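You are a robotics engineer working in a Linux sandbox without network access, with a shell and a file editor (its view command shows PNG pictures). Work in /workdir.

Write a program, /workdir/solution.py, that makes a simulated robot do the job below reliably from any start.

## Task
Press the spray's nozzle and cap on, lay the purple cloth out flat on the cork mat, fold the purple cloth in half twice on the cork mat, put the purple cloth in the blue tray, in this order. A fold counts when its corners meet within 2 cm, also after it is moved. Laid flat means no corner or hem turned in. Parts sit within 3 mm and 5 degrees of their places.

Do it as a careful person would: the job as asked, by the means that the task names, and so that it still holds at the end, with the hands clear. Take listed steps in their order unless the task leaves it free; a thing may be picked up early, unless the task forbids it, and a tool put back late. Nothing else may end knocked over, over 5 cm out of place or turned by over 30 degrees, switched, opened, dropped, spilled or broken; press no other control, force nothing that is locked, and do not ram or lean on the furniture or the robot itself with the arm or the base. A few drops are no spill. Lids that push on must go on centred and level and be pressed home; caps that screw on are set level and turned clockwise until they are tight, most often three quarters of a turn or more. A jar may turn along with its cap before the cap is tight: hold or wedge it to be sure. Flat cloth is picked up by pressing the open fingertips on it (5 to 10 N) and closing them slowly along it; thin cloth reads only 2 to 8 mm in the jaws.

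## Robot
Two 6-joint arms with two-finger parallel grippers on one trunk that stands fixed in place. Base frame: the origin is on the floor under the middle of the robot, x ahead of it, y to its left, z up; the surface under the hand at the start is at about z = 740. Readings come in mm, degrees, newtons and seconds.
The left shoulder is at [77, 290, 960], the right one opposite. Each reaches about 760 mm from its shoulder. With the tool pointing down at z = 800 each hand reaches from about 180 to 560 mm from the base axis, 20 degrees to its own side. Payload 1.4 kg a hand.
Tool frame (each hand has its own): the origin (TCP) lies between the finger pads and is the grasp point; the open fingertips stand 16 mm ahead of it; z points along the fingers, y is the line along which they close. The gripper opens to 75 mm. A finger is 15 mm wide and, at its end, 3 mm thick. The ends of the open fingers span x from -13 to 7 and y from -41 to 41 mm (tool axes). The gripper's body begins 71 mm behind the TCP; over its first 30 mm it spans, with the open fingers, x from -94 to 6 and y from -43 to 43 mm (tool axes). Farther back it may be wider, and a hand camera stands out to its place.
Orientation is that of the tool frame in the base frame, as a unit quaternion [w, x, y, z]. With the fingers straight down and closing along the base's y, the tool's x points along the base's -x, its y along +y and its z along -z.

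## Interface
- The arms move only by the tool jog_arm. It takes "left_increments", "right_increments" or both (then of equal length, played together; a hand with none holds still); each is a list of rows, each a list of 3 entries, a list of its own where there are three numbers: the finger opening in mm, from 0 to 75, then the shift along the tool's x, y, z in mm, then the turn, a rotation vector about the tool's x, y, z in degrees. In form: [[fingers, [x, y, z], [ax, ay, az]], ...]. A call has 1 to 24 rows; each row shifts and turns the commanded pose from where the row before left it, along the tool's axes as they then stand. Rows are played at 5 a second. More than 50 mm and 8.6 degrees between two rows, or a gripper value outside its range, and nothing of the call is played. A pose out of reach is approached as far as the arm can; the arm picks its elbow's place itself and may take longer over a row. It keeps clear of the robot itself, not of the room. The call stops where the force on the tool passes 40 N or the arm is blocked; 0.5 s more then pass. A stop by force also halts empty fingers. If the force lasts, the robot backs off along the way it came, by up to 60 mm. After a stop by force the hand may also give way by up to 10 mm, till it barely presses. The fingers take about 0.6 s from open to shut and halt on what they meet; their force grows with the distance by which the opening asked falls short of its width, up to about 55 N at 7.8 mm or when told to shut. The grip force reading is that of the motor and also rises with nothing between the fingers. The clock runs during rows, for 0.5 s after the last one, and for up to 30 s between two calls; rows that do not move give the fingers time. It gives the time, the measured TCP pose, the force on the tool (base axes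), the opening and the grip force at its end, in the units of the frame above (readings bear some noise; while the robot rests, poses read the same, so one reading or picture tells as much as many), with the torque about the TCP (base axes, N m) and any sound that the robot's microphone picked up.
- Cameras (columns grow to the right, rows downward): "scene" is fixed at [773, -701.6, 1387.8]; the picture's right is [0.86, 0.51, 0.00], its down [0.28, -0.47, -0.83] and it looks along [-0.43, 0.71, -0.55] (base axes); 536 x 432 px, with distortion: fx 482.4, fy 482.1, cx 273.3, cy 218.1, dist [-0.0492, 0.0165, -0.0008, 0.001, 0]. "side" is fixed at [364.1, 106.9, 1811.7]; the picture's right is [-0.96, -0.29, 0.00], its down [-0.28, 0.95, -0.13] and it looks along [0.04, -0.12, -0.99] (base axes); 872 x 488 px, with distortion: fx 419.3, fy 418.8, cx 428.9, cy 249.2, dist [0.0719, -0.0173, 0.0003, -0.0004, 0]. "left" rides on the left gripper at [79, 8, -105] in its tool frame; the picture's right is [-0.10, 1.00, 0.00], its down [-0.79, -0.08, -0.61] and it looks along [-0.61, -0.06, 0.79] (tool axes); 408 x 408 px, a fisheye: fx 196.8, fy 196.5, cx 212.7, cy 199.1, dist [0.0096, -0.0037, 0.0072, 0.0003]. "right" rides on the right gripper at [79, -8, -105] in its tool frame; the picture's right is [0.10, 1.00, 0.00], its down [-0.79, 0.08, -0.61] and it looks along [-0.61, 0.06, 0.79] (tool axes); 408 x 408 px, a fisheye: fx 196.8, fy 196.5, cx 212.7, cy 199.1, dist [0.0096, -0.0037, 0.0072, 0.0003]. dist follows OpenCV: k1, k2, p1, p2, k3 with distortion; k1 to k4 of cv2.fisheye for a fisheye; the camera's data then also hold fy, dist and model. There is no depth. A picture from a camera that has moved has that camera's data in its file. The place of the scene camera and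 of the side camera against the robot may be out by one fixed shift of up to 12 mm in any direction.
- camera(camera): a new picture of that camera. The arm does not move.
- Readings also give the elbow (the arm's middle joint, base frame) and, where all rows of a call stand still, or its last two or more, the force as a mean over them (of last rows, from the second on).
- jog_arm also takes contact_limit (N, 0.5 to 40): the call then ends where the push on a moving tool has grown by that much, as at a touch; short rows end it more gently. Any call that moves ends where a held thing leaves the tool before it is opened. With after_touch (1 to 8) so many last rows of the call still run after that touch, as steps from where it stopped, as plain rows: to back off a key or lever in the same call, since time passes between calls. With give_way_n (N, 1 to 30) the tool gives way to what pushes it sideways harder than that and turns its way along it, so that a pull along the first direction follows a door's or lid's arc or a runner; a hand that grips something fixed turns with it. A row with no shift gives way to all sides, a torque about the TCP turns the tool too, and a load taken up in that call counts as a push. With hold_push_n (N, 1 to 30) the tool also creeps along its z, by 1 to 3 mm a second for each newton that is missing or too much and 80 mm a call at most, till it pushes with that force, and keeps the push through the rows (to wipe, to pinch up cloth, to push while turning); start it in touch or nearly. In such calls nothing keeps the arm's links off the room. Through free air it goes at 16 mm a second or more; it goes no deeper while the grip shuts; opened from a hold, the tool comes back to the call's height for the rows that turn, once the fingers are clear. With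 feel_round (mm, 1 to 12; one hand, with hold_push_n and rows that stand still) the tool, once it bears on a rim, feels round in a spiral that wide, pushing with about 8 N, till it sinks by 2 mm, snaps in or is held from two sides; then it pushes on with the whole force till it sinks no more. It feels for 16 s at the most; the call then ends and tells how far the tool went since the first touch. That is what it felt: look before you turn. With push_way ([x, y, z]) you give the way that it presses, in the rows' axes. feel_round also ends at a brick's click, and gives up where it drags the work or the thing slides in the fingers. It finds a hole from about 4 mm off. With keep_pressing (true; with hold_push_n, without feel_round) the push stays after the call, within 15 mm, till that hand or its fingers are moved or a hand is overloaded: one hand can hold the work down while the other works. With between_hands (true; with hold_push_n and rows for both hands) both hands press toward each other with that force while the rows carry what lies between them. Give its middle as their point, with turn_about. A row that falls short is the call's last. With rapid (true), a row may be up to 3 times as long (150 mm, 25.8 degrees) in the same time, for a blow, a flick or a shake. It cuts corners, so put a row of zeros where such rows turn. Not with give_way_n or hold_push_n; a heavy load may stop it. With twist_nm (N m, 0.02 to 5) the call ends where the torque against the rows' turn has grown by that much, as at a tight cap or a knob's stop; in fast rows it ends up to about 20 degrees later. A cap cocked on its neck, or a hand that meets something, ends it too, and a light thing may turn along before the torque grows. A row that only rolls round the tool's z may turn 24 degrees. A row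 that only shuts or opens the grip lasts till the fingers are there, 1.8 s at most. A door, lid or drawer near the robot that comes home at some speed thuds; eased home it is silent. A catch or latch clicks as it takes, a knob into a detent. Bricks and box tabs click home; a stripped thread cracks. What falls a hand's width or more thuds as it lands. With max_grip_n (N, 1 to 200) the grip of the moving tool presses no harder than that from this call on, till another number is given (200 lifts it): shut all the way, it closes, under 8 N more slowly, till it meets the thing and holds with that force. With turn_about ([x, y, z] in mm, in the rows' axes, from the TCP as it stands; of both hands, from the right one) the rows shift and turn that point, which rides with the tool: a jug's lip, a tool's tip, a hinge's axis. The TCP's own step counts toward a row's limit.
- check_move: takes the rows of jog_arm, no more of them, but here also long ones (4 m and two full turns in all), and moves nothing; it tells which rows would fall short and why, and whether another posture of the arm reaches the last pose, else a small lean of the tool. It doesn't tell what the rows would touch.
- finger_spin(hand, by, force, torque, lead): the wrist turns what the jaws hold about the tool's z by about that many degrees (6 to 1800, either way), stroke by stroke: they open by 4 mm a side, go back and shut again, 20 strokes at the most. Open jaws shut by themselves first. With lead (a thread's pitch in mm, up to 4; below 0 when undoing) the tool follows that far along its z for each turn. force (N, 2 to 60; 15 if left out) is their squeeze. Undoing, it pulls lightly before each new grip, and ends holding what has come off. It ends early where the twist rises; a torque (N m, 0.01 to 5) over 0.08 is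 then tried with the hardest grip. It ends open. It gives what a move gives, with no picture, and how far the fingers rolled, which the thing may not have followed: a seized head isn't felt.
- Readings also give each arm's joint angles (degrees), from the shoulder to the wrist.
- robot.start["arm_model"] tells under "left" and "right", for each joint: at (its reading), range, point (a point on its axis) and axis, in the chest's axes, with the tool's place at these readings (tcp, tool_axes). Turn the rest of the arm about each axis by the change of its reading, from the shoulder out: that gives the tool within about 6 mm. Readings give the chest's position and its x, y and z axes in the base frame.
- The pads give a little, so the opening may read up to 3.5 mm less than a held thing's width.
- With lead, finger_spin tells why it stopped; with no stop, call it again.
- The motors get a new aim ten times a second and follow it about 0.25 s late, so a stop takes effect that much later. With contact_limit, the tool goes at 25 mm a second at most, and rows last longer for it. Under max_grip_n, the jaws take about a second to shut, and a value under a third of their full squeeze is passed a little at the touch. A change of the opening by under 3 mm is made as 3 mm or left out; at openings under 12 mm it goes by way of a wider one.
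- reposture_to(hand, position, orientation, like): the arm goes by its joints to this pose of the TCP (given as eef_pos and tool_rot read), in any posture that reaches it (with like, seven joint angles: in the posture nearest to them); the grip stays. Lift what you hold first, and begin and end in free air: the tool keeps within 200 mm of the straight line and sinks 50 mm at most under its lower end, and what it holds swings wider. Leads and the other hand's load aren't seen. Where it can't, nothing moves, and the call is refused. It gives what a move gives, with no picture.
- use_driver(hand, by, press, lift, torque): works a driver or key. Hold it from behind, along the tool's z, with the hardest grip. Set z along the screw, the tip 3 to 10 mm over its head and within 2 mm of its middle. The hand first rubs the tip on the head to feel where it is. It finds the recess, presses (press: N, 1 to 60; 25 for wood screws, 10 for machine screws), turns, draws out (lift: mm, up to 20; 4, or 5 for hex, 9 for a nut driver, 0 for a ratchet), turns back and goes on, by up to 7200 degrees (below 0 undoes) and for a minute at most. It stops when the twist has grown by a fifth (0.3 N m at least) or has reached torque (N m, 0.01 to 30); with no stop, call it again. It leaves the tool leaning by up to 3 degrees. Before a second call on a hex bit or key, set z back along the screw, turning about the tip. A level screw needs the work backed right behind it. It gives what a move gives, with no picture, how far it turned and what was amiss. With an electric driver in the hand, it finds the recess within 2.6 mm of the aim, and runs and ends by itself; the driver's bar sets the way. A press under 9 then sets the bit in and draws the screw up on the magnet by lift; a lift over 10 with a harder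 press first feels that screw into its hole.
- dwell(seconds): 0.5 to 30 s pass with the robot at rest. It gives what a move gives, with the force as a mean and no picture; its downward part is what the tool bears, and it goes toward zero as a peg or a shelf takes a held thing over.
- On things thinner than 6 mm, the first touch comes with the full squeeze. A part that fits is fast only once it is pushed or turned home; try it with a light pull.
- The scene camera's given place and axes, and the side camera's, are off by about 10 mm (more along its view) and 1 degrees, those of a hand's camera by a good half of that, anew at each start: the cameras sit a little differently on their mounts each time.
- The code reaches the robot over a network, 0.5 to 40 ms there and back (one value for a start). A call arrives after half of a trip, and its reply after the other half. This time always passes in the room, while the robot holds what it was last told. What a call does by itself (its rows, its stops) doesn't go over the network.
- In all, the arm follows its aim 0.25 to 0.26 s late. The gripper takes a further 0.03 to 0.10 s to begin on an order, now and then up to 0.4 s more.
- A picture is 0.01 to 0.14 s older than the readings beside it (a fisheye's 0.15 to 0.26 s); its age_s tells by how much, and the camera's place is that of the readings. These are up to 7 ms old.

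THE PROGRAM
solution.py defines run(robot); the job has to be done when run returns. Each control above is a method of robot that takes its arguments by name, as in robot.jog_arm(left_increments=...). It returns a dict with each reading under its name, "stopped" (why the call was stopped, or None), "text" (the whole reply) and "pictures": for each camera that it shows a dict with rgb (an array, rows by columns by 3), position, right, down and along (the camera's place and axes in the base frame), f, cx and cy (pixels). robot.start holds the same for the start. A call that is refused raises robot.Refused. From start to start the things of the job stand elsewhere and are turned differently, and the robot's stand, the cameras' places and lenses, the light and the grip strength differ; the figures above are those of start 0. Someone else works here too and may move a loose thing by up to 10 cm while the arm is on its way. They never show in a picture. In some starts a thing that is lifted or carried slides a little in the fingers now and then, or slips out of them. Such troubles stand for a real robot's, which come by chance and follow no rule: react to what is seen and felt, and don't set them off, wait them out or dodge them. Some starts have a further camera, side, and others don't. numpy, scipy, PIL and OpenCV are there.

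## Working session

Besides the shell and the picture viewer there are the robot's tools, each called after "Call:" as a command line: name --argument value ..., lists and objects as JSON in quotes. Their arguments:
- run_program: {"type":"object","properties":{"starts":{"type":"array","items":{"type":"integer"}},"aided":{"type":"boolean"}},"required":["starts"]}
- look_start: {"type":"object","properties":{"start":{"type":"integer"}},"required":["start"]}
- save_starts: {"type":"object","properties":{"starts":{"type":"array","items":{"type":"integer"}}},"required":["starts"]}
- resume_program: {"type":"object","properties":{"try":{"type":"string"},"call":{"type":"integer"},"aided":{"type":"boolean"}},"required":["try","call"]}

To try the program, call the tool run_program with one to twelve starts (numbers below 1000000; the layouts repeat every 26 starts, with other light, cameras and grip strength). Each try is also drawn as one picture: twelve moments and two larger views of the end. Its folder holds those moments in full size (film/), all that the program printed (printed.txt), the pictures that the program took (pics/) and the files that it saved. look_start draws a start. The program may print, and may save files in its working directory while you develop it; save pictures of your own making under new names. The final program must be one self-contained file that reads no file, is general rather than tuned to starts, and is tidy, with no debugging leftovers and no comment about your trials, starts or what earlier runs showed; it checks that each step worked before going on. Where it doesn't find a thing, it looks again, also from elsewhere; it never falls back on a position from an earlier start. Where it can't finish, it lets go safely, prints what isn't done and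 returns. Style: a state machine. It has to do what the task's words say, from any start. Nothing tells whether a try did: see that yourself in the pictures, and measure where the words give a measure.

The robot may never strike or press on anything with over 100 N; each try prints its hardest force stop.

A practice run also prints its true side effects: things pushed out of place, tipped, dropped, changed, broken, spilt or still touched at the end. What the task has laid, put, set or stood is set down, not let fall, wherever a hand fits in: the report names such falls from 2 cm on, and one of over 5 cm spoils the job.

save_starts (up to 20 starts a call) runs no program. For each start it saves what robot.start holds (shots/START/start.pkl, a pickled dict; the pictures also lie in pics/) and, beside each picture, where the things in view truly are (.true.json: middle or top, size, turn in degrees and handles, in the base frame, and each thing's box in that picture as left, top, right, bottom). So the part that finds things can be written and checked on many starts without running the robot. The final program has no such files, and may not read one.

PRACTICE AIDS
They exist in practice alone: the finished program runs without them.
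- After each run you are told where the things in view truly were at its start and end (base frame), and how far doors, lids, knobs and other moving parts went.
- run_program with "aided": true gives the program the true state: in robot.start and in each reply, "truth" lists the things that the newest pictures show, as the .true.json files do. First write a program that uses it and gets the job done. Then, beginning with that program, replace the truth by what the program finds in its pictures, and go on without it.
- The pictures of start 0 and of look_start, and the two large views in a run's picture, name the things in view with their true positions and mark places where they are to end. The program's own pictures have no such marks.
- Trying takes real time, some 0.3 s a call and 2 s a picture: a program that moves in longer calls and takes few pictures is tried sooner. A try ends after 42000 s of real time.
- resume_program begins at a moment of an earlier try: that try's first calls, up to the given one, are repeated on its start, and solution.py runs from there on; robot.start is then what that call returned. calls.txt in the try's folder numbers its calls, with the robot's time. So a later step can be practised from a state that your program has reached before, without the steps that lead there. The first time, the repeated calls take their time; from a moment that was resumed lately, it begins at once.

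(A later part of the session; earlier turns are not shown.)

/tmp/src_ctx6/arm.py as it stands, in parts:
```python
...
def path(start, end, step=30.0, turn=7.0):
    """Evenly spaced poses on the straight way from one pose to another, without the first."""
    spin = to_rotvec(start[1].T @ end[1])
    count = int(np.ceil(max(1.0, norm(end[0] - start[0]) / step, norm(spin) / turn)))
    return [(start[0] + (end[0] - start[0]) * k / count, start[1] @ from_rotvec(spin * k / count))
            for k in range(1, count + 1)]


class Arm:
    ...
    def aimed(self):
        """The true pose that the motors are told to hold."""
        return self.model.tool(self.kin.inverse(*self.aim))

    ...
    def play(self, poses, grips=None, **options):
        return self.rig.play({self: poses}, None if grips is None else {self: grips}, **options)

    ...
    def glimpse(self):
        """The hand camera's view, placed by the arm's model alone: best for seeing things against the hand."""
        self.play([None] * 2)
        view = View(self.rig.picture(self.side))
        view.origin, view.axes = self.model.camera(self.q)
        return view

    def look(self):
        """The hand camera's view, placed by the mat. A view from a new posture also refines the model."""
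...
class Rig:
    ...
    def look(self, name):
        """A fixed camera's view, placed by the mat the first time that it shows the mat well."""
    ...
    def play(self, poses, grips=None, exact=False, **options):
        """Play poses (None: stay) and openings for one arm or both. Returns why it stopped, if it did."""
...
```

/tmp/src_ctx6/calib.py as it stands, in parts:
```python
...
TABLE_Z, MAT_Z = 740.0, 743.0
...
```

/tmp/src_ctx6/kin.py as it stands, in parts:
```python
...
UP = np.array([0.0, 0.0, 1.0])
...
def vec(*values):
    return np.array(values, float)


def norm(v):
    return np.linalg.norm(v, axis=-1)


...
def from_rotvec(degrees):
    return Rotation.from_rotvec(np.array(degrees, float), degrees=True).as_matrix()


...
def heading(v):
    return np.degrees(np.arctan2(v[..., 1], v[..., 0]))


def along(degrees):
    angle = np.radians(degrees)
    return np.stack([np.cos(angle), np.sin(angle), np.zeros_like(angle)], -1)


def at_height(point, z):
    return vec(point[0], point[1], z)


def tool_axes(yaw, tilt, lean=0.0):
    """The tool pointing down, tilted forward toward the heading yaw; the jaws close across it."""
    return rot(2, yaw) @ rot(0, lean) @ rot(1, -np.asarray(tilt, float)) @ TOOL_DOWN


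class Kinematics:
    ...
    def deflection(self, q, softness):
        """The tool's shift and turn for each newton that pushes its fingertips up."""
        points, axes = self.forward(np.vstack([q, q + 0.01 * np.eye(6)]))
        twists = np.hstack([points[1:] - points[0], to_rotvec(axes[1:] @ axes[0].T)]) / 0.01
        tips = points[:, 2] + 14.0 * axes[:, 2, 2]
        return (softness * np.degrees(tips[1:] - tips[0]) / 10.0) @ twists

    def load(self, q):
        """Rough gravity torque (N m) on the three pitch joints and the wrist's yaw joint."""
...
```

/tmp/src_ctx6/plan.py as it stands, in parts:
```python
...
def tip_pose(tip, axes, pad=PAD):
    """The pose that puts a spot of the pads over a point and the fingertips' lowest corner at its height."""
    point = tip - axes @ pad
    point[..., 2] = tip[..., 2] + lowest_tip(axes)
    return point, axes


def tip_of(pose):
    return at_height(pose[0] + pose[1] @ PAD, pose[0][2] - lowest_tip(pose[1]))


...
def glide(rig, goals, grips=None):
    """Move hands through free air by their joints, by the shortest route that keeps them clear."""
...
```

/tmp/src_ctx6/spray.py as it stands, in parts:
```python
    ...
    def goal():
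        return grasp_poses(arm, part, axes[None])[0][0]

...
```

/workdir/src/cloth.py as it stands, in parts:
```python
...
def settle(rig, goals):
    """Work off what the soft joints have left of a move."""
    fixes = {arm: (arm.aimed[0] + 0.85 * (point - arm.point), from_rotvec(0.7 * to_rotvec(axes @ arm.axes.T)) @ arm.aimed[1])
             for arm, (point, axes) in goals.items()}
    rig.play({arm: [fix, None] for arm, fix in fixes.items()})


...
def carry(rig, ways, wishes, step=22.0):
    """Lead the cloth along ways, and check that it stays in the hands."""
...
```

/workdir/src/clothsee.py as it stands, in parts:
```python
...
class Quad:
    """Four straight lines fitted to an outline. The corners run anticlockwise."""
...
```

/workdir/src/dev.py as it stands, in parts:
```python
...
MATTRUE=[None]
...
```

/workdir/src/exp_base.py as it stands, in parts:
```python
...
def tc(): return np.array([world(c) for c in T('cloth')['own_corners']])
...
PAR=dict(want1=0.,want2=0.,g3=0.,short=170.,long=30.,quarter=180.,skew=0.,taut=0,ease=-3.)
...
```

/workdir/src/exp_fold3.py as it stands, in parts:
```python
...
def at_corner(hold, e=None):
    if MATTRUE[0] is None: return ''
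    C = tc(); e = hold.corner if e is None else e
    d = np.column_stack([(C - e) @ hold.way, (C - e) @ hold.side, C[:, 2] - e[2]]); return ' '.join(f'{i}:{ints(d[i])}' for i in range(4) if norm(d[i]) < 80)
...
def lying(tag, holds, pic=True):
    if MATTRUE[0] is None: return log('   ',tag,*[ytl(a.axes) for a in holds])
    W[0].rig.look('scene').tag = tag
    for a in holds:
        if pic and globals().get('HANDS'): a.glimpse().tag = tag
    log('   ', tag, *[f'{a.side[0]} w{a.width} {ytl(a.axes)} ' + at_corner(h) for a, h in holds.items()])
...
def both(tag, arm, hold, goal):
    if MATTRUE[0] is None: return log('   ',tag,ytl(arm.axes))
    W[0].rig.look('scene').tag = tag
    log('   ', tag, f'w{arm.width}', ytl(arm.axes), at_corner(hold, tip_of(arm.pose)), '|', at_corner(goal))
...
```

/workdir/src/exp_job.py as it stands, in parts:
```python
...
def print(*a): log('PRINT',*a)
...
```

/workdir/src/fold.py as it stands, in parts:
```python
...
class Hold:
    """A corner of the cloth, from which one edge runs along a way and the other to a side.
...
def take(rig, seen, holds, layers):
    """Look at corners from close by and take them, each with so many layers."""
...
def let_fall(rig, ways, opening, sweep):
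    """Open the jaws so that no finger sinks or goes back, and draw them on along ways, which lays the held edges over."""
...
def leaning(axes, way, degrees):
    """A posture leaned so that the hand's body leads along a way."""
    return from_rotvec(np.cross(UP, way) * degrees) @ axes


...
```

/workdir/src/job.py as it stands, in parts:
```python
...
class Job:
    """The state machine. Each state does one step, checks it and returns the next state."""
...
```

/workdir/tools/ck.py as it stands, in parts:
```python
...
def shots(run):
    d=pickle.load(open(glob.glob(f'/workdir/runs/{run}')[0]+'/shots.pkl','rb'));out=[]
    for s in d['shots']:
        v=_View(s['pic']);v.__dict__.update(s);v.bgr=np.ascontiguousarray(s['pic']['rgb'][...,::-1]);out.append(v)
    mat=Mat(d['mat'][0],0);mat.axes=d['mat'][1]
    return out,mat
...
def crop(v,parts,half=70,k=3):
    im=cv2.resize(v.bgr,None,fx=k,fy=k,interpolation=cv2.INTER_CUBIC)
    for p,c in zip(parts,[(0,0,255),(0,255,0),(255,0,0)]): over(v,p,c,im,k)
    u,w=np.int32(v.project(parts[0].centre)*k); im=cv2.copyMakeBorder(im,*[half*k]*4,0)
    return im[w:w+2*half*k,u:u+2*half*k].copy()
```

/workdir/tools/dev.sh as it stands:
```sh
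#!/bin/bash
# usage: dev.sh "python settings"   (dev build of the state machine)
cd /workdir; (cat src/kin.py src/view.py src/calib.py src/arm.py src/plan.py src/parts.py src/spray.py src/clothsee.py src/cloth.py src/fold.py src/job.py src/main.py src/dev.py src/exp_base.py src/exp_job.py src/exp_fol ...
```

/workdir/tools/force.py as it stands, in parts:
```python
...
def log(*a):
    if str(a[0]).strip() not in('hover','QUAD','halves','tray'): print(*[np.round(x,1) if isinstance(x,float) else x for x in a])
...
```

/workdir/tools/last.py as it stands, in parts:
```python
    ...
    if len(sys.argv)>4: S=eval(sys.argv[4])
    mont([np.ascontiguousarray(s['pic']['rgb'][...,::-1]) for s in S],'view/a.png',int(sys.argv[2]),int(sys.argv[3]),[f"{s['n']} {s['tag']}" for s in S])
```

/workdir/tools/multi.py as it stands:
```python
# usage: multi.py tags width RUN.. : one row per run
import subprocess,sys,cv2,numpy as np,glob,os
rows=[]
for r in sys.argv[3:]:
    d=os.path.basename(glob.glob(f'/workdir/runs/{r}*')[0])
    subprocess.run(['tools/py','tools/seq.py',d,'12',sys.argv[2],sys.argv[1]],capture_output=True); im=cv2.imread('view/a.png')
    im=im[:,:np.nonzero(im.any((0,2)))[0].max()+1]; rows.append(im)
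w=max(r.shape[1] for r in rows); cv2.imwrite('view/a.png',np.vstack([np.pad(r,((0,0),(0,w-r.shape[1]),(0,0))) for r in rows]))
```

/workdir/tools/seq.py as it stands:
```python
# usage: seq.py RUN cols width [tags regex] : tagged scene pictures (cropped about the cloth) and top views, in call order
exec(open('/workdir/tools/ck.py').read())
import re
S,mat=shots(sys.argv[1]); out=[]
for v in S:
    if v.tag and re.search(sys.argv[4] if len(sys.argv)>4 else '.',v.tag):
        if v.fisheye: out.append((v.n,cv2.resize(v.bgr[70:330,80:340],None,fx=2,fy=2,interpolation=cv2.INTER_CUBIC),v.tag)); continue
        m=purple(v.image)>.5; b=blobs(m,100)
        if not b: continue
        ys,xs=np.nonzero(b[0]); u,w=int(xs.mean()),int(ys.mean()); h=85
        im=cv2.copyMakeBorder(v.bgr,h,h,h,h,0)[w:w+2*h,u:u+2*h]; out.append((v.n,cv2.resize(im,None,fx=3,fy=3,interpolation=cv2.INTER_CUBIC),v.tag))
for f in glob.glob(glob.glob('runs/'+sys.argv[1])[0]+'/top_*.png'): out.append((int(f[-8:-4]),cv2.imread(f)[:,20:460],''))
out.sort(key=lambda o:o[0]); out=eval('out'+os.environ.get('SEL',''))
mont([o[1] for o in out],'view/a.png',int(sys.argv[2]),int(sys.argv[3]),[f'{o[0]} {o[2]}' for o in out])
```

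```bash
cd /workdir && sed -n 66,72p src/kin.py && cat > src/exp_scoop.py <<'EOF'

def pressed(arm, hover_, goal, force):
    give = arm.kin.deflection(arm.q, arm.LINK_GIVE + arm.MOTOR_GIVE) * -force
    (point, axes), (aim, aim_axes) = hover_
    return goal[0] + aim - point + give[:3], from_rotvec(give[3:]) @ aim_axes @ axes.T @ goal[1]
def finger_pose(spot, axes, way, opening):
    s = -np.sign(axes[:, 1] @ way)
    ends = np.array([[x, s * (opening / 2 + y), 16.] for x in (-13., 7.) for y in (0., 3.)]) @ axes.T
    inner = axes @ vec(-3., s * opening / 2, 16.)
    return vec(spot[0] - inner[0], spot[1] - inner[1], spot[2] - ends[:, 2].min()), axes
def finger_at(arm, way):
    p, A = arm.pose; s = -np.sign(A[:, 1] @ way)
    return at_height(p + A @ vec(-3., s * arm.width / 2, 16.), MAT_Z)
def scoop_test(rig, holds, lean, tilt, push, adv=26., rows=10, o=22.):
    if MATTRUE[0] is not None:
        rig.look('scene')
        for h in holds.values(): h.corner = at_height(tc()[norm(tc() - h.corner).argmin()], MAT_Z)
    axes = {a: leaning(tool_axes(0., tilt), -h.way, lean) for a, h in holds.items()}
    def pose(a, onward, z): h = holds[a]; return finger_pose(h.corner + h.side * h.inset + h.way * onward + UP * z, axes[a], h.way, o)
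    up = {a: pose(a, -8., 60.) for a in holds}
    if max(norm(a.point - up[a][0]) for a in holds) > 130: glide(rig, up, {a: [o] for a in holds})
    hov = {a: pose(a, -8., 10.) for a in holds}
    rig.play({a: path(a.aimed, hov[a], 15.) + [None] for a in holds}, {a: [o] for a in holds})
    for _ in range(2): settle(rig, hov)
    ref = {a: (hov[a], a.aimed) for a in holds}
    rig.play({a: [pressed(a, ref[a], pose(a, -8., z), f * push) for z, f in ((4, 0), (0, .5), (0, 1), (0, 1))] for a in holds}, exact=True)
    for part in (0, 1):
        rig.play({a: [pressed(a, ref[a], pose(a, -8. + (adv + 12.) * (part + k / (rows // 2)) / 2, 0.), push) for k in range(1, rows // 2 + 1)] for a in holds}, exact=True)
        if MATTRUE[0] is not None: rig.look('scene')
        log('   scoop', lean, tilt, push, *[f'{a.side[0]} adv{int((finger_at(a, h.way) - h.corner) @ h.way)} f{int(a.force[2])} ' + at_corner(h, finger_at(a, h.way)) for a, h in holds.items()])
    if globals().get('HANDS'):
        for a in holds: a.glimpse().tag = f's{int(lean)}'
    rig.play({a: path(a.aimed, pose(a, -14., 3.), 8.) + path(pose(a, -14., 3.), pose(a, -14., 40.), 15.) for a in holds})
def fold_first(self):
    rig, quad = self.rig, Quad(self.seen)
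    holds = {arm: Hold(quad, along(-90.0 * arm.kin.sign), along(0.), 12.) for arm in rig.arms}
    for t in PAR['trials']: scoop_test(rig, holds, *t)
Job.fold_first = fold_first
EOF
EXTRA=src/exp_scoop.py tools/dev.sh "$(cat /tmp/fl);HANDS=1;PAR.update(trials=[(55.,0.,3.),(40.,0.,3.),(25.,0.,3.),(12.,0.,3.)])" && tools/py tools/force.py 3 fold_first flat 2>&1 | tail -20
```

```text
def tool_axes(yaw, tilt, lean=0.0):
    """The tool pointing down, tilted forward toward the heading yaw; the jaws close across it."""
    return rot(2, yaw) @ rot(0, lean) @ rot(1, -np.asarray(tilt, float)) @ TOOL_DOWN


===== 3 [488. -20. 743.]
   scoop 55.0 0.0 3.0 l adv8 f0  r adv8 f0 
   scoop 55.0 0.0 3.0 l adv27 f0  r adv27 f0 
   scoop 40.0 0.0 3.0 l adv8 f0  r adv8 f0 
   scoop 40.0 0.0 3.0 l adv27 f0  r adv27 f0 
   scoop 25.0 0.0 3.0 l adv8 f0  r adv8 f0 
   scoop 25.0 0.0 3.0 l adv27 f0  r adv27 f0 
   scoop 12.0 0.0 3.0 l adv9 f0  r adv9 f0 
   scoop 12.0 0.0 3.0 l adv28 f0  r adv28 f0 
>> fold_first -> None cpu 1.2
```

Call:
resume_program --try "048_start3" --call 214 --aided true

```text
start 3: the program ran to its end; ended at 386 s after 62 calls; force stops 1, the hardest at 46 N; side effects: none; picture: runs/087_start3/film.png
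truly, at the start (base frame, mm): screen spray bottle middle [352.0, -407.0, 797.0], turned -98.0 degrees; black spray nozzle middle [435.0, -234.0, 748.0], turned -66.0 degrees; teal spray cap middle [425.0, -281.0, 753.0], turned -25.0 degrees; purple cloth middle [435.0, 336.0, 760.0], its own corners [[512.0, 374.0, 743.0], [502.0, 288.0, 742.0], [373.0, 289.0, 741.0], [401.0, 379.0, 793.0]], 24% lying open; cork mat top [488.0, -20.0, 743.0], turned -90.0 degrees; blue tray top [683.0, 310.0, 744.0], turned -90.0 degrees; new display middle [441.0, -406.0, 755.0], turned -90.0 degrees; cracked display middle [508.0, -557.0, 775.0], turned -90.0 degrees; blue keypad cover middle [508.0, -583.0, 777.0], turned -90.0 degrees; small parts board middle [513.0, -406.0, 746.0], turned -90.0 degrees
truly, at the end (base frame, mm): screen spray bottle middle [352.0, -407.0, 797.0], turned -98.0 degrees; black spray nozzle middle [435.0, -234.0, 748.0], turned -66.0 degrees; teal spray cap middle [425.0, -281.0, 753.0], turned -25.0 degrees; purple cloth middle [466.0, -7.0, 746.0], its own corners [[615.0, 140.0, 744.0], [322.0, 118.0, 745.0], [326.0, -115.0, 744.0], [602.0, -153.0, 746.0]], 91% lying open; cork mat top [488.0, -20.0, 743.0], turned -90.0 degrees; blue tray top [683.0, 310.0, 744.0], turned -90.0 degrees; new display middle [441.0, -406.0, 755.0], turned -90.0 degrees; small parts board middle [513.0, -406.0, 746.0], turned -90.0 degrees; blue tray middle [683.0, 310.0, 755.0], turned -90.0 degrees
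```

```bash
cd /workdir && cut -c1-200 runs/087_start3/dev.txt | head -40; tools/py tools/seq.py 087_start3 4 360 's\d' | tail -3
```

```text
[219] STATE fold_first 337.0
[227]    scoop 55.0 0.0 3.0 l adv7 f3 1:[1,-11,5] r adv8 f5 2:[8,-9,4]
[229]    scoop 55.0 0.0 3.0 l adv28 f5 1:[7,-9,1] r adv27 f4 2:[1,-10,2]
[241]    scoop 40.0 0.0 3.0 l adv-6 f27 1:[6,-10,6] r adv-6 f28 2:[14,-6,1]
[242] STOP jog_arm stopped in row 2 (right hand): the force on the tool passed its limit at 46 N (the readings are from after the stop); the commanded pose is now the measured one
[243]    scoop 40.0 0.0 3.0 l adv-7 f5 1:[8,-11,6] r adv-8 f9 2:[16,-7,1]
[255]    scoop 25.0 0.0 3.0 l adv-6 f20 1:[6,-9,6] r adv6 f10 2:[8,-8,0]
[257]    scoop 25.0 0.0 3.0 l adv-4 f28 1:[5,-9,6] r adv23 f11 2:[9,-7,0]
[269]    scoop 12.0 0.0 3.0 l adv8 f0 1:[3,-15,2] r adv3 f5 2:[7,-9,0]
[271]    scoop 12.0 0.0 3.0 l adv28 f0 1:[3,-12,1] r adv21 f6 2:[8,-9,0]
[276] END 385.6 {'finding the mat': 1, 'finding the tray': 1, 'laying the cloth flat': 6}
```

```bash
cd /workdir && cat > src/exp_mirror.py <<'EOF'

def fold_across(rig, arm, hold, goal):
    sg = -np.sign(hold.side[0])
    def go(stages, step=14.0):
        end = goal.pin - goal.way * PAR['overs'][1]
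        carry(rig, {arm: [start + (end - start) * share + hold.side * aside * PAR['k'] + UP * (height - max(height - 60.0, 0.0) * 0.35 * (1.0 - PAR['k'])) for share, aside, height, _, _ in stages]},
              {arm: [leaning(tool_axes(heading(hold.way) + 90.0, first + sg * tilt * PAR['k'] + PAR['t2'] * share), hold.way, lean * PAR['lean'] / 45.0) for share, *_, lean, tilt in stages]}, step)
        return end + UP * stages[-1][2]
    start, first = at_height(tip_of(arm.pose), MAT_Z), np.degrees(np.arcsin(-arm.axes[2, 0]))
    far = Hold(PAR['quad'], along(90.), along(180.))
    for part in PAR['arc2'][:-1]:
        go(part); both('arc', arm, hold, far)
    end = go(PAR['arc2'][-1], 10.0)
    settle(rig, {arm: tip_pose(end, arm.aimed[1])})
    lying('down', {arm: far}, False)
    let_fall(rig, {arm: hold.way}, *PAR['fall'][1])
    lying('laid', {arm: far})
def fold_second(self):
    PAR['quad'] = Quad(self.seen)
    hold, goal = (Hold(Quad(self.seen), along(way), along(0.0), PAR['inset']) for way in (-90.0, 90.0))
    hold.DEPTH = goal.DEPTH = PAR['depth2']
    take(self.rig, self.seen, {self.right: hold}, 2)
    fold_across(self.rig, self.right, hold, goal)
    return self.check_second
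Job.fold_second = fold_second
EOF
EXTRA=src/exp_mirror.py tools/dev.sh "$(cat /tmp/fl);PAR.update(inset=16.,depth2=28.)" && tools/py tools/force.py 3 fold_second stripy 2>&1 | tail -20
```

```text
===== 3 [488. -20. 743.]
   postures [(0, 15)] 11
   corner [-2,0] gap 2 
   rake [('r', '[2,-1,-1]', 2.5, 0)]
    taken (1, 15, -2) 132
    arc (1, 0, 20)
    arc (5, -9, 25)
    arc (5, -9, 25)
    arc (-5, 7, 40)
    down (-9, 10, 45)
    laid (-9, 10, 45)
>> fold_second -> check_second cpu 0.5
```

Call:
resume_program --try "061_start3" --call 269 --aided true

```text
start 3: the program ran to its end; ended at 419 s after 33 calls; force stops 0; side effects: none; picture: runs/088_start3/film.png
truly, at the start (base frame, mm): screen spray bottle middle [352.0, -407.0, 797.0], turned -98.0 degrees; black spray nozzle middle [435.0, -234.0, 748.0], turned -66.0 degrees; teal spray cap middle [425.0, -281.0, 753.0], turned -25.0 degrees; purple cloth middle [435.0, 336.0, 760.0], its own corners [[512.0, 374.0, 743.0], [502.0, 288.0, 742.0], [373.0, 289.0, 741.0], [401.0, 379.0, 793.0]], 24% lying open; cork mat top [488.0, -20.0, 743.0], turned -90.0 degrees; blue tray top [683.0, 310.0, 744.0], turned -90.0 degrees; new display middle [441.0, -406.0, 755.0], turned -90.0 degrees; cracked display middle [508.0, -557.0, 775.0], turned -90.0 degrees; blue keypad cover middle [508.0, -583.0, 777.0], turned -90.0 degrees; small parts board middle [513.0, -406.0, 746.0], turned -90.0 degrees
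truly, at the end (base frame, mm): screen spray bottle middle [352.0, -407.0, 797.0], turned -98.0 degrees; black spray nozzle middle [435.0, -234.0, 748.0], turned -66.0 degrees; teal spray cap middle [425.0, -281.0, 753.0], turned -25.0 degrees; purple cloth middle [440.0, -100.0, 751.0], its own corners [[514.0, -179.0, 745.0], [461.0, -160.0, 747.0], [506.0, -151.0, 746.0], [512.0, -154.0, 744.0]], 27% lying open; cork mat top [488.0, -20.0, 743.0], turned -90.0 degrees; blue tray top [683.0, 310.0, 744.0], turned -90.0 degrees; new display middle [441.0, -406.0, 755.0], turned -90.0 degrees; small parts board middle [513.0, -406.0, 746.0], turned -90.0 degrees; blue tray middle [683.0, 310.0, 755.0], turned -90.0 degrees
```

```bash
cd /workdir && cut -c1-220 runs/088_start3/dev.txt | head -40; tools/py tools/seq.py 088_start3 4 380 'taken|arc|down|laid' | tail -3
```

```text
[274] STATE fold_second 385.4
[274]    postures [(-2, 22)] 12
[275] TEXT right hand out of reach, approached as far as the arm can: row 11 (row 11: the arm would meet the other arm; short by 18.0 mm and 1.0 degrees)
[278]    hover right (-2, 22) 0.0
[278]    corner [-3,3] gap 3 
[282]    rake [('r', '[-3,0,1]', 4.2, 6)]
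[283]     taken r w4.2 (-1, 23, -2) 
[285]     arc w3.1 (-5, 8, 19)  | 2:[11,7,15] 3:[4,0,1]
[287]     arc w3.1 (-1, -2, 25)  | 0:[10,-4,32] 1:[9,28,56] 2:[11,7,15] 3:[4,0,1]
[289]     arc w3.1 (-1, -3, 24)  | 0:[3,-13,9] 1:[-6,28,33] 2:[11,7,15] 3:[4,0,1]
[291]     arc w3.1 (-12, 12, 38)  | 0:[-16,6,4] 1:[-4,51,1] 2:[8,6,3] 3:[4,0,1]
[294]     down r w3.1 (-18, 16, 45) 0:[-21,9,5] 1:[-4,51,1] 2:[7,6,3] 3:[4,0,1]
[297]     laid r w22.1 (-19, 17, 45) 0:[-21,-3,2] 1:[-4,51,4] 2:[7,6,3] 3:[4,0,1]
[297] STATE check_second 414.9
[302]    QUAD fold2 area 0.25 sides [148.4 158.  164.7 131.2] gaps [ 6.5  5.7 10.4  2.6] wob 8.6
[302]    TRUE fold2 0.27 top 776.0 sides [56. 46.  7. 25.] z [2. 4. 3. 1.]
[302]    MISS2 fold2 max 56 first ['[53,-19,-2]', '[6,-3,-2]'] second ['[-2,25,-1]', '[45,9,-1]']
[302] END 418.9 {'finding the mat': 1, 'finding the tray': 1, 'laying the cloth flat': 6}
```

View /workdir/view/a.png

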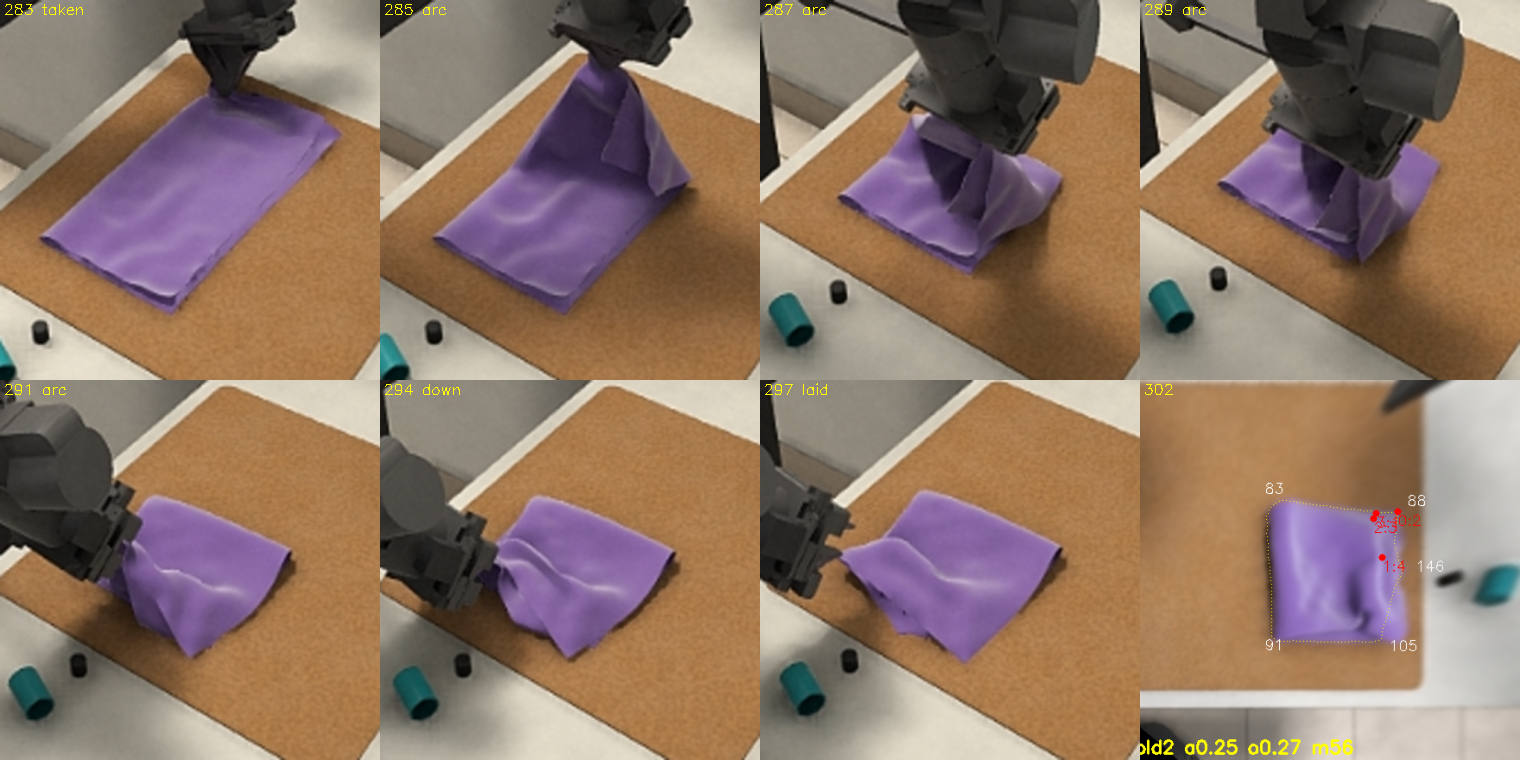

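```bash
cd /workdir && cat > /tmp/cups.py <<'EOF'
import re,glob,collections,numpy as np
R=collections.defaultdict(list)
for f in sorted(glob.glob('runs/048_start*/dev.txt')+glob.glob('runs/037_start*/dev.txt')):
    var='t26';held=None;way=None
    for l in open(f):
        if 'DRAW spread' in l:
            m=re.search(r"'jaws': '(\w)', 'depth': (\d+)",l); var=m[1]+m[2] if m else 't26'
        m=re.search(r'choose \d+ \[\((\d), (\d+)\), \((\d), (\d+)\)\]',l)
        if m: held=[(int(m[1]),int(m[2])),(int(m[3]),int(m[4]))]
        m=re.search(r'laid (-?1)\.0',l)
        if m: way=int(m[1])
        m=re.search(r'TRUE look ([\d.]+).* z \[(.*)\]',l)
        if m and held and way:
            z=[float(x) for x in m[2].split()]
            if float(m[1])>0.88:
                for i,d in held:
                    if d<40: R[var,way].append(int(z[i]))
                R['free',way]+=[int(z[i]) for i in range(4) if i not in [h[0] for h in held]]
            held=way=None
for k in sorted(R): print(k,len(R[k]),sorted(R[k]) if len(R[k])<70 else np.percentile(R[k],[10,25,50,75,90]))
EOF
python3 /tmp/cups.py; grep -h "TRUE look" runs/048_start3/dev.txt | sed -n 1,8p; grep -h "TRUE fold1\|MISS1\|taken\|rake" runs/080_start3/dev.txt runs/061_start3/dev.txt | cut -c1-200
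```

```text
('free', -1) 82 [ 1.    1.    5.    9.75 14.  ]
('free', 1) 66 [1, 1, 1, 1, 1, 1, 1, 1, 1, 1, 1, 1, 1, 1, 1, 1, 1, 1, 1, 1, 1, 1, 1, 1, 1, 1, 1, 1, 1, 1, 1, 1, 2, 3, 3, 3, 3, 4, 4, 4, 4, 4, 4, 5, 5, 5, 6, 6, 6, 6, 6, 7, 7, 7, 7, 7, 8, 8, 8, 9, 10, 11, 11, 12, 14, 20]
('r26', -1) 14 [1, 1, 1, 1, 1, 1, 1, 4, 5, 6, 8, 10, 14, 15]
('r26', 1) 6 [1, 1, 1, 2, 9, 11]
('t20', -1) 2 [1, 8]
('t20', 1) 10 [1, 1, 1, 1, 3, 3, 6, 7, 8, 9]
('t26', -1) 50 [1, 1, 1, 1, 1, 1, 1, 1, 1, 1, 1, 1, 1, 1, 1, 1, 1, 1, 1, 1, 1, 1, 1, 1, 1, 1, 1, 1, 2, 2, 2, 2, 3, 3, 4, 4, 4, 5, 5, 5, 6, 6, 6, 6, 7, 9, 10, 11, 13, 20]
('t26', 1) 34 [1, 1, 1, 1, 1, 1, 1, 1, 1, 1, 1, 1, 1, 2, 2, 3, 3, 5, 6, 6, 6, 6, 7, 7, 8, 9, 9, 9, 9, 10, 10, 10, 12, 16]
('y24', -1) 14 [1, 1, 1, 1, 1, 1, 1, 1, 2, 2, 3, 4, 4, 5]
('y24', 1) 16 [1, 1, 1, 1, 2, 2, 3, 3, 3, 4, 6, 9, 9, 9, 12, 12]
[64]    TRUE look 0.24 top 798.0 sides [ 87. 129. 108. 122.] z [ 0. -1. -2. 50.]
[81]    TRUE look 0.35 top 786.0 sides [166. 150. 184. 148.] z [ 1.  5.  8. 42.]
[119]    TRUE look 0.38 top 787.0 sides [266. 222. 217. 249.] z [ 8.  5.  7. 13.]
[151]    TRUE look 0.74 top 772.0 sides [221. 283. 270. 275.] z [22.  1.  1.  1.]
[181]    TRUE look 0.95 top 762.0 sides [288. 286. 272. 298.] z [1. 4. 1. 1.]
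[213]    TRUE look 0.97 top 758.0 sides [288. 286. 287. 287.] z [1. 4. 1. 2.]
[356]    TRUE look 0.26 top 761.0 sides [10.  9.  2. 15.] z [ 3.  6. 14. 16.]
[372]    TRUE look 0.21 top 839.0 sides [ 98.  15.  46. 152.] z [1. 2. 1. 1.]
[227]    rake [('l', '[3,2,2]', 2.2, 0)]
[228]     taken l w2.2 (0, 25, -2) 0:[-21,-14,8]
[244]    rake [('l', '[-5,1,0]', 2.2, 6), ('r', '[1,1,2]', 2.0, 2)]
[245]     taken l w2.2 (-88, 15, 0) 1:[-11,-12,-3] r w2.0 (89, 15, -1) 2:[0,-10,15]
[268]    TRUE fold1 0.49 top 763.0 sides [ 17. 281.  17. 290.] z [ 1. 18. 12.  2.]
[268]    MISS1 [[0,1],[3,2]] ['[3,-2,-17]', '[-8,-11,-10]']
[277]    rake [('r', '[0,0,0]', 3.4, 6)]
[278]     taken r w3.4 (1, 41, -2) 0:[-3,-11,12] 1:[-3,-1,30]
[230]     taken [('l', (-90, 15), 1.7, '1:[-2,7,15]'), ('r', (88, 14), 2.8, '2:[0,-5,17]')] all 
[268]    TRUE fold1 0.5 top 759.0 sides [ 12. 289.  11. 291.] z [ 1.  8. 12.  2.]
[268]    MISS1 [[0,1],[3,2]] ['[10,0,-7]', '[5,-2,-10]']
```

```bash
cd /workdir && for r in 080 082 083 084; do grep -h "VARIANT\|taken\|down\|laid\|MISS2" runs/${r}_start3/dev.txt | tail -5 | cut -c1-190; done; python3 tools/multi.py 'taken|down|laid' 330 080_start3 082_start3 083_start3 2>&1 | tail -3
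```

```text
[263]     laid l w40.3 (-88, 15, -1) 0:[2,1,1] 1:[5,-1,18] r w39.8 (89, 15, 0) 2:[-7,7,12] 3:[1,-4,2]
[278]     taken r w3.4 (1, 41, -2) 0:[-3,-11,12] 1:[-3,-1,30]
[291]     down r w3.1 (-31, 27, 45) 0:[16,19,22] 1:[4,29,33]
[296]     laid r w22.1 (-32, 28, 45) 0:[14,2,3] 1:[-7,0,1]
[301]    MISS2 fold2 max 93 first ['[-1,21,2]', '[-14,-11,0]'] second ['[-76,32,-2]', '[-63,64,0]']
[269] VARIANT {'inset': 28.0}
[283]     taken r w2.5 (0, 43, -2) 0:[-16,-13,11] 1:[-2,-13,5]
[294]     down r w2.5 (-40, 23, 55) 0:[32,10,21] 1:[38,17,16] 2:[9,3,13] 3:[3,-1,1]
[297]     laid r w26.6 (-41, 24, 56) 0:[29,3,14] 1:[31,23,10] 2:[9,3,11] 3:[3,-1,1]
[302]    MISS2 fold2 max 37 first ['[20,-2,4]', '[3,-6,-10]'] second ['[3,-26,-13]', '[20,-22,1]']
[269] VARIANT {'inset': 48.0, 'k': 0.7}
[283]     taken r w2.8 (0, 41, -2) 0:[-30,-41,8] 1:[-24,-27,9]
[294]     down r w2.5 (-37, 22, 55) 0:[58,1,12] 1:[46,14,26] 2:[5,2,6] 3:[3,-2,1]
[297]     laid r w25.8 (-38, 23, 56) 0:[55,0,13] 1:[28,19,39] 2:[5,2,5] 3:[3,-2,1]
[302]    MISS2 fold2 max 53 first ['[20,26,-26]', '[4,-3,-4]'] second ['[0,-52,-12]', '[16,-23,-34]']
[269] VARIANT {'inset': 70.0, 'k': 0.15}
[283]     taken r w2.5 (-1, 36, -2) 0:[-28,-60,18] 1:[-8,-47,39]
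[294]     down r w2.5 (-33, 20, 55) 0:[26,3,38] 1:[9,24,34] 2:[5,3,5] 3:[3,-1,1]
[297]     laid r w25.5 (-34, 21, 56) 0:[48,-7,18] 1:[7,27,27] 2:[6,5,10] 3:[3,-1,1]
[302]    MISS2 fold2 max 53 first ['[35,39,-9]', '[5,-4,-9]'] second ['[-8,-45,-17]', '[22,-2,-17]']
```

View /workdir/view/a.png

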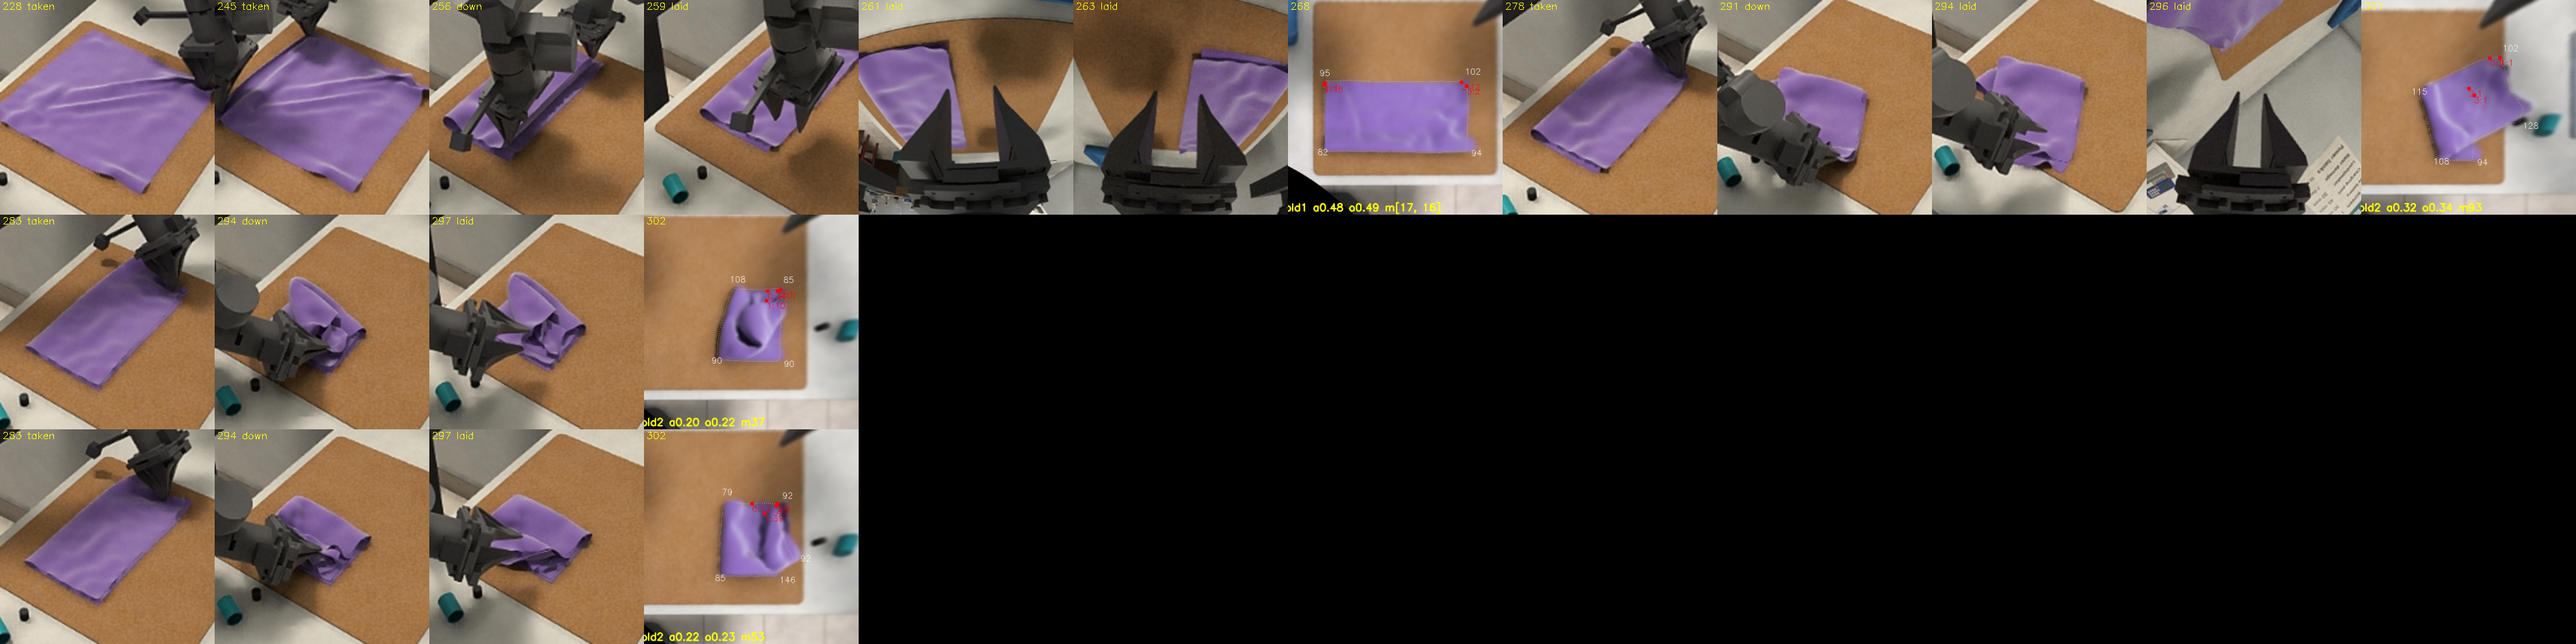

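```bash
cd /workdir && cat tools/seq.py | head -40; cat > tools/crop.py <<'EOF'
import sys,pickle,re,cv2,numpy as np
# crop.py RUN tagregex cols zoom x0 y0 x1 y1 : hand-camera crops
run,rx,cols,z=sys.argv[1],sys.argv[2],int(sys.argv[3]),float(sys.argv[4]); x0,y0,x1,y1=map(int,sys.argv[5:9])
T=[]
for r in run.split(','):
  for s in pickle.load(open(f'/workdir/runs/{r}/shots.pkl','rb'))['shots']:
    if 'pic' in s and s['pic']['rgb'].shape[0]==408 and re.search(rx,s['tag']):
        im=s['pic']['rgb'][y0:y1,x0:x1,::-1]; im=np.clip(255*(im/255.)**.7,0,255).astype(np.uint8)
        im=cv2.resize(im,None,fx=z,fy=z,interpolation=cv2.INTER_CUBIC); cv2.putText(im,f"{s['n']} {s['tag']}",(2,14),0,.5,(0,255,255),1); T.append(im)
while len(T)%cols: T.append(T[0]*0)
cv2.imwrite('/workdir/view/a.png',np.vstack([np.hstack(T[i:i+cols]) for i in range(0,len(T),cols)])); print(len(T))
EOF
python3 tools/crop.py 087_start3 's\d' 4 2.2 130 110 300 260
```

```text
# usage: seq.py RUN cols width [tags regex] : tagged scene pictures (cropped about the cloth) and top views, in call order
exec(open('/workdir/tools/ck.py').read())
import re
S,mat=shots(sys.argv[1]); out=[]
for v in S:
    if v.tag and re.search(sys.argv[4] if len(sys.argv)>4 else '.',v.tag):
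        if v.fisheye: out.append((v.n,cv2.resize(v.bgr[70:330,80:340],None,fx=2,fy=2,interpolation=cv2.INTER_CUBIC),v.tag)); continue
        m=purple(v.image)>.5; b=blobs(m,100)
        if not b: continue
        ys,xs=np.nonzero(b[0]); u,w=int(xs.mean()),int(ys.mean()); h=85
        im=cv2.copyMakeBorder(v.bgr,h,h,h,h,0)[w:w+2*h,u:u+2*h]; out.append((v.n,cv2.resize(im,None,fx=3,fy=3,interpolation=cv2.INTER_CUBIC),v.tag))
for f in glob.glob(glob.glob('runs/'+sys.argv[1])[0]+'/top_*.png'): out.append((int(f[-8:-4]),cv2.imread(f)[:,20:460],''))
out.sort(key=lambda o:o[0]); out=eval('out'+os.environ.get('SEL',''))
mont([o[1] for o in out],'view/a.png',int(sys.argv[2]),int(sys.argv[3]),[f'{o[0]} {o[2]}' for o in out])
8
```

View /workdir/view/a.png

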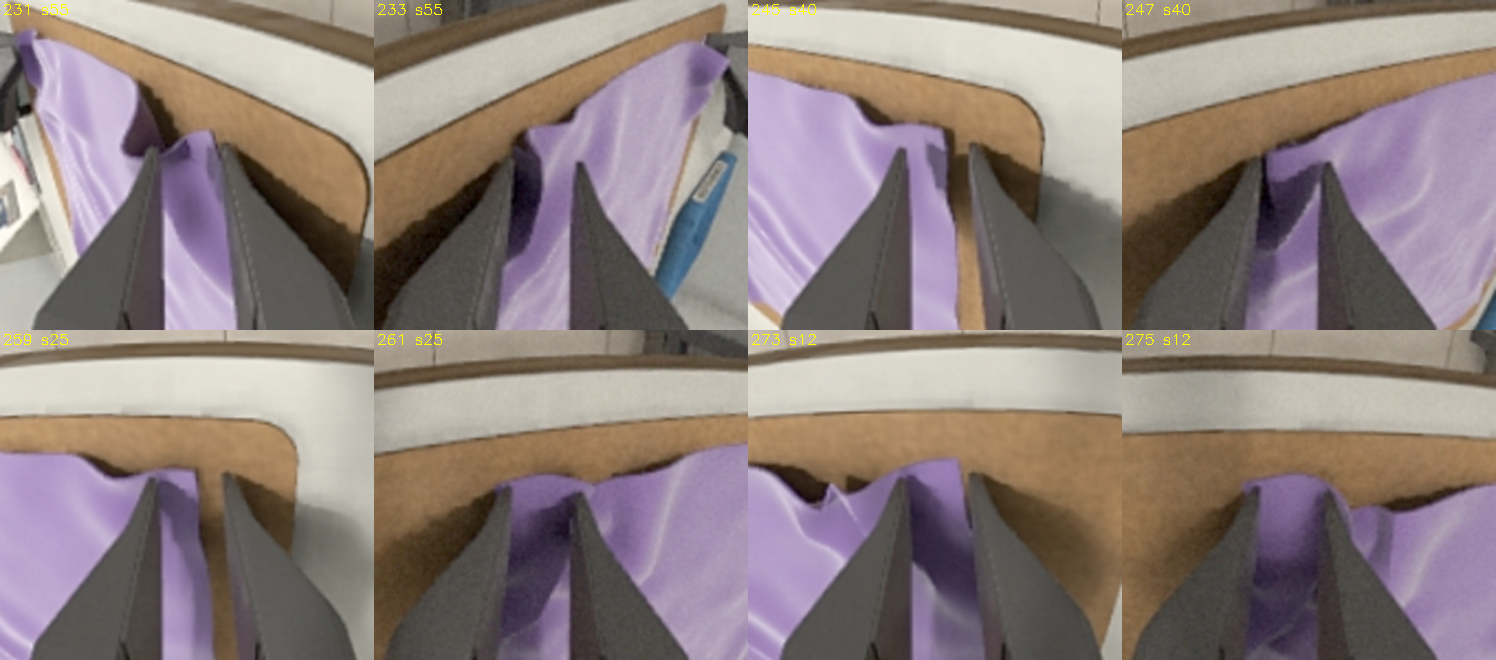

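```bash
cd /workdir && for r in 085 086; do grep -h "VARIANT\|corner\|rake\|taken\|curled" runs/${r}_start3/dev.txt | cut -c1-170; done; grep -h "VARIANT\|rake \|taken" runs/07[2-8]_start3/dev.txt | cut -c1-150 | head -60
```

```text
[214] VARIANT {'dep': 16.0, 'ins': 12.0}
[225]    corner [1,1] gap 1 1:[2,-3,4]
[225]    corner [-2,9] gap 5 2:[2,2,1]
[229]    rake [('l', '[-4,0,1]', 3.9, 3), ('r', '[-3,-1,2]', 6.2, 6)]
[230]     taken l w3.9 (-88, 14, 1) 1:[0,-11,0] r w6.2 (90, 15, -1) 2:[-2,-11,11]
[234]     curled l w30.2 (-89, 14, 1) 1:[2,3,1] r w30.5 (90, 15, -2) 2:[2,-6,3]
[240]    corner [-3,2] gap 4 0:[0,1,1]
[240]    corner [2,-10] gap 0 3:[-1,13,2]
[244]    rake [('l', '[4,2,0]', 1.7, 2), ('r', '[2,-1,-1]', 1.7, 1)]
[245]     taken l w1.7 (0, 30, -2) 0:[-2,-7,15] r w1.7 (0, 20, 2) 3:[-1,15,2]
[249]     curled l w29.7 (1, 30, -2) 0:[5,-4,3] r w30.2 (-1, 20, 2) 3:[2,23,3]
[214] VARIANT {'dep': 20.0, 'ins': 12.0}
[225]    corner [1,0] gap 1 1:[2,-2,4]
[225]    corner [-2,9] gap 5 2:[2,2,1]
[229]    rake [('l', '[2,-2,5]', 1.4, 15), ('r', '[-5,-2,2]', 6.7, 6)]
[230]     taken l w1.4 (-89, 15, 2) 1:[-1,-8,12] r w6.7 (89, 14, 0) 2:[-2,-12,11]
[234]     curled l w29.7 (-90, 15, 2) 1:[5,4,16] r w30.2 (89, 14, 0) 2:[2,-3,7]
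[240]    corner [-2,2] gap 4 0:[-1,1,1]
[240]    corner [2,-10] gap 0 3:[-1,11,2]
[244]    rake [('l', '[2,3,1]', 1.7, 1), ('r', '[2,-2,-1]', 2.0, 1)]
[245]     taken l w1.7 (0, 30, -2) 0:[-1,-18,0] r w2.0 (-1, 20, 1) 3:[0,-3,3]
[249]     curled l w29.7 (1, 30, -2) 0:[4,-8,2] r w30.5 (-1, 20, 1) 3:[11,6,1]
[269] VARIANT {'g2c': (26.0, 18.0)}
[269] VARIANT {'g2c': (32.0, 18.0)}
[269] VARIANT {'g2c': (26.0, 18.0), 'dips': (0, 1.7)}
[269] VARIANT {'g2c': (27.0, 18.0), 'rake_up': 7.0}
[269] VARIANT {'g2c': (28.0, 18.0), 'dips': (0, 2.0), 'push': 14.0, 'endpush': 0.15}
[269] VARIANT {'g2c': (28.0, 18.0), 'dips': (0, 1.3), 'push': 14.0, 'endpush': 0.15}
[269] VARIANT {'g2c': (36.0, 18.0), 'dips': (0, 2.0), 'push': 12.0, 'endpush': 0.15}
```

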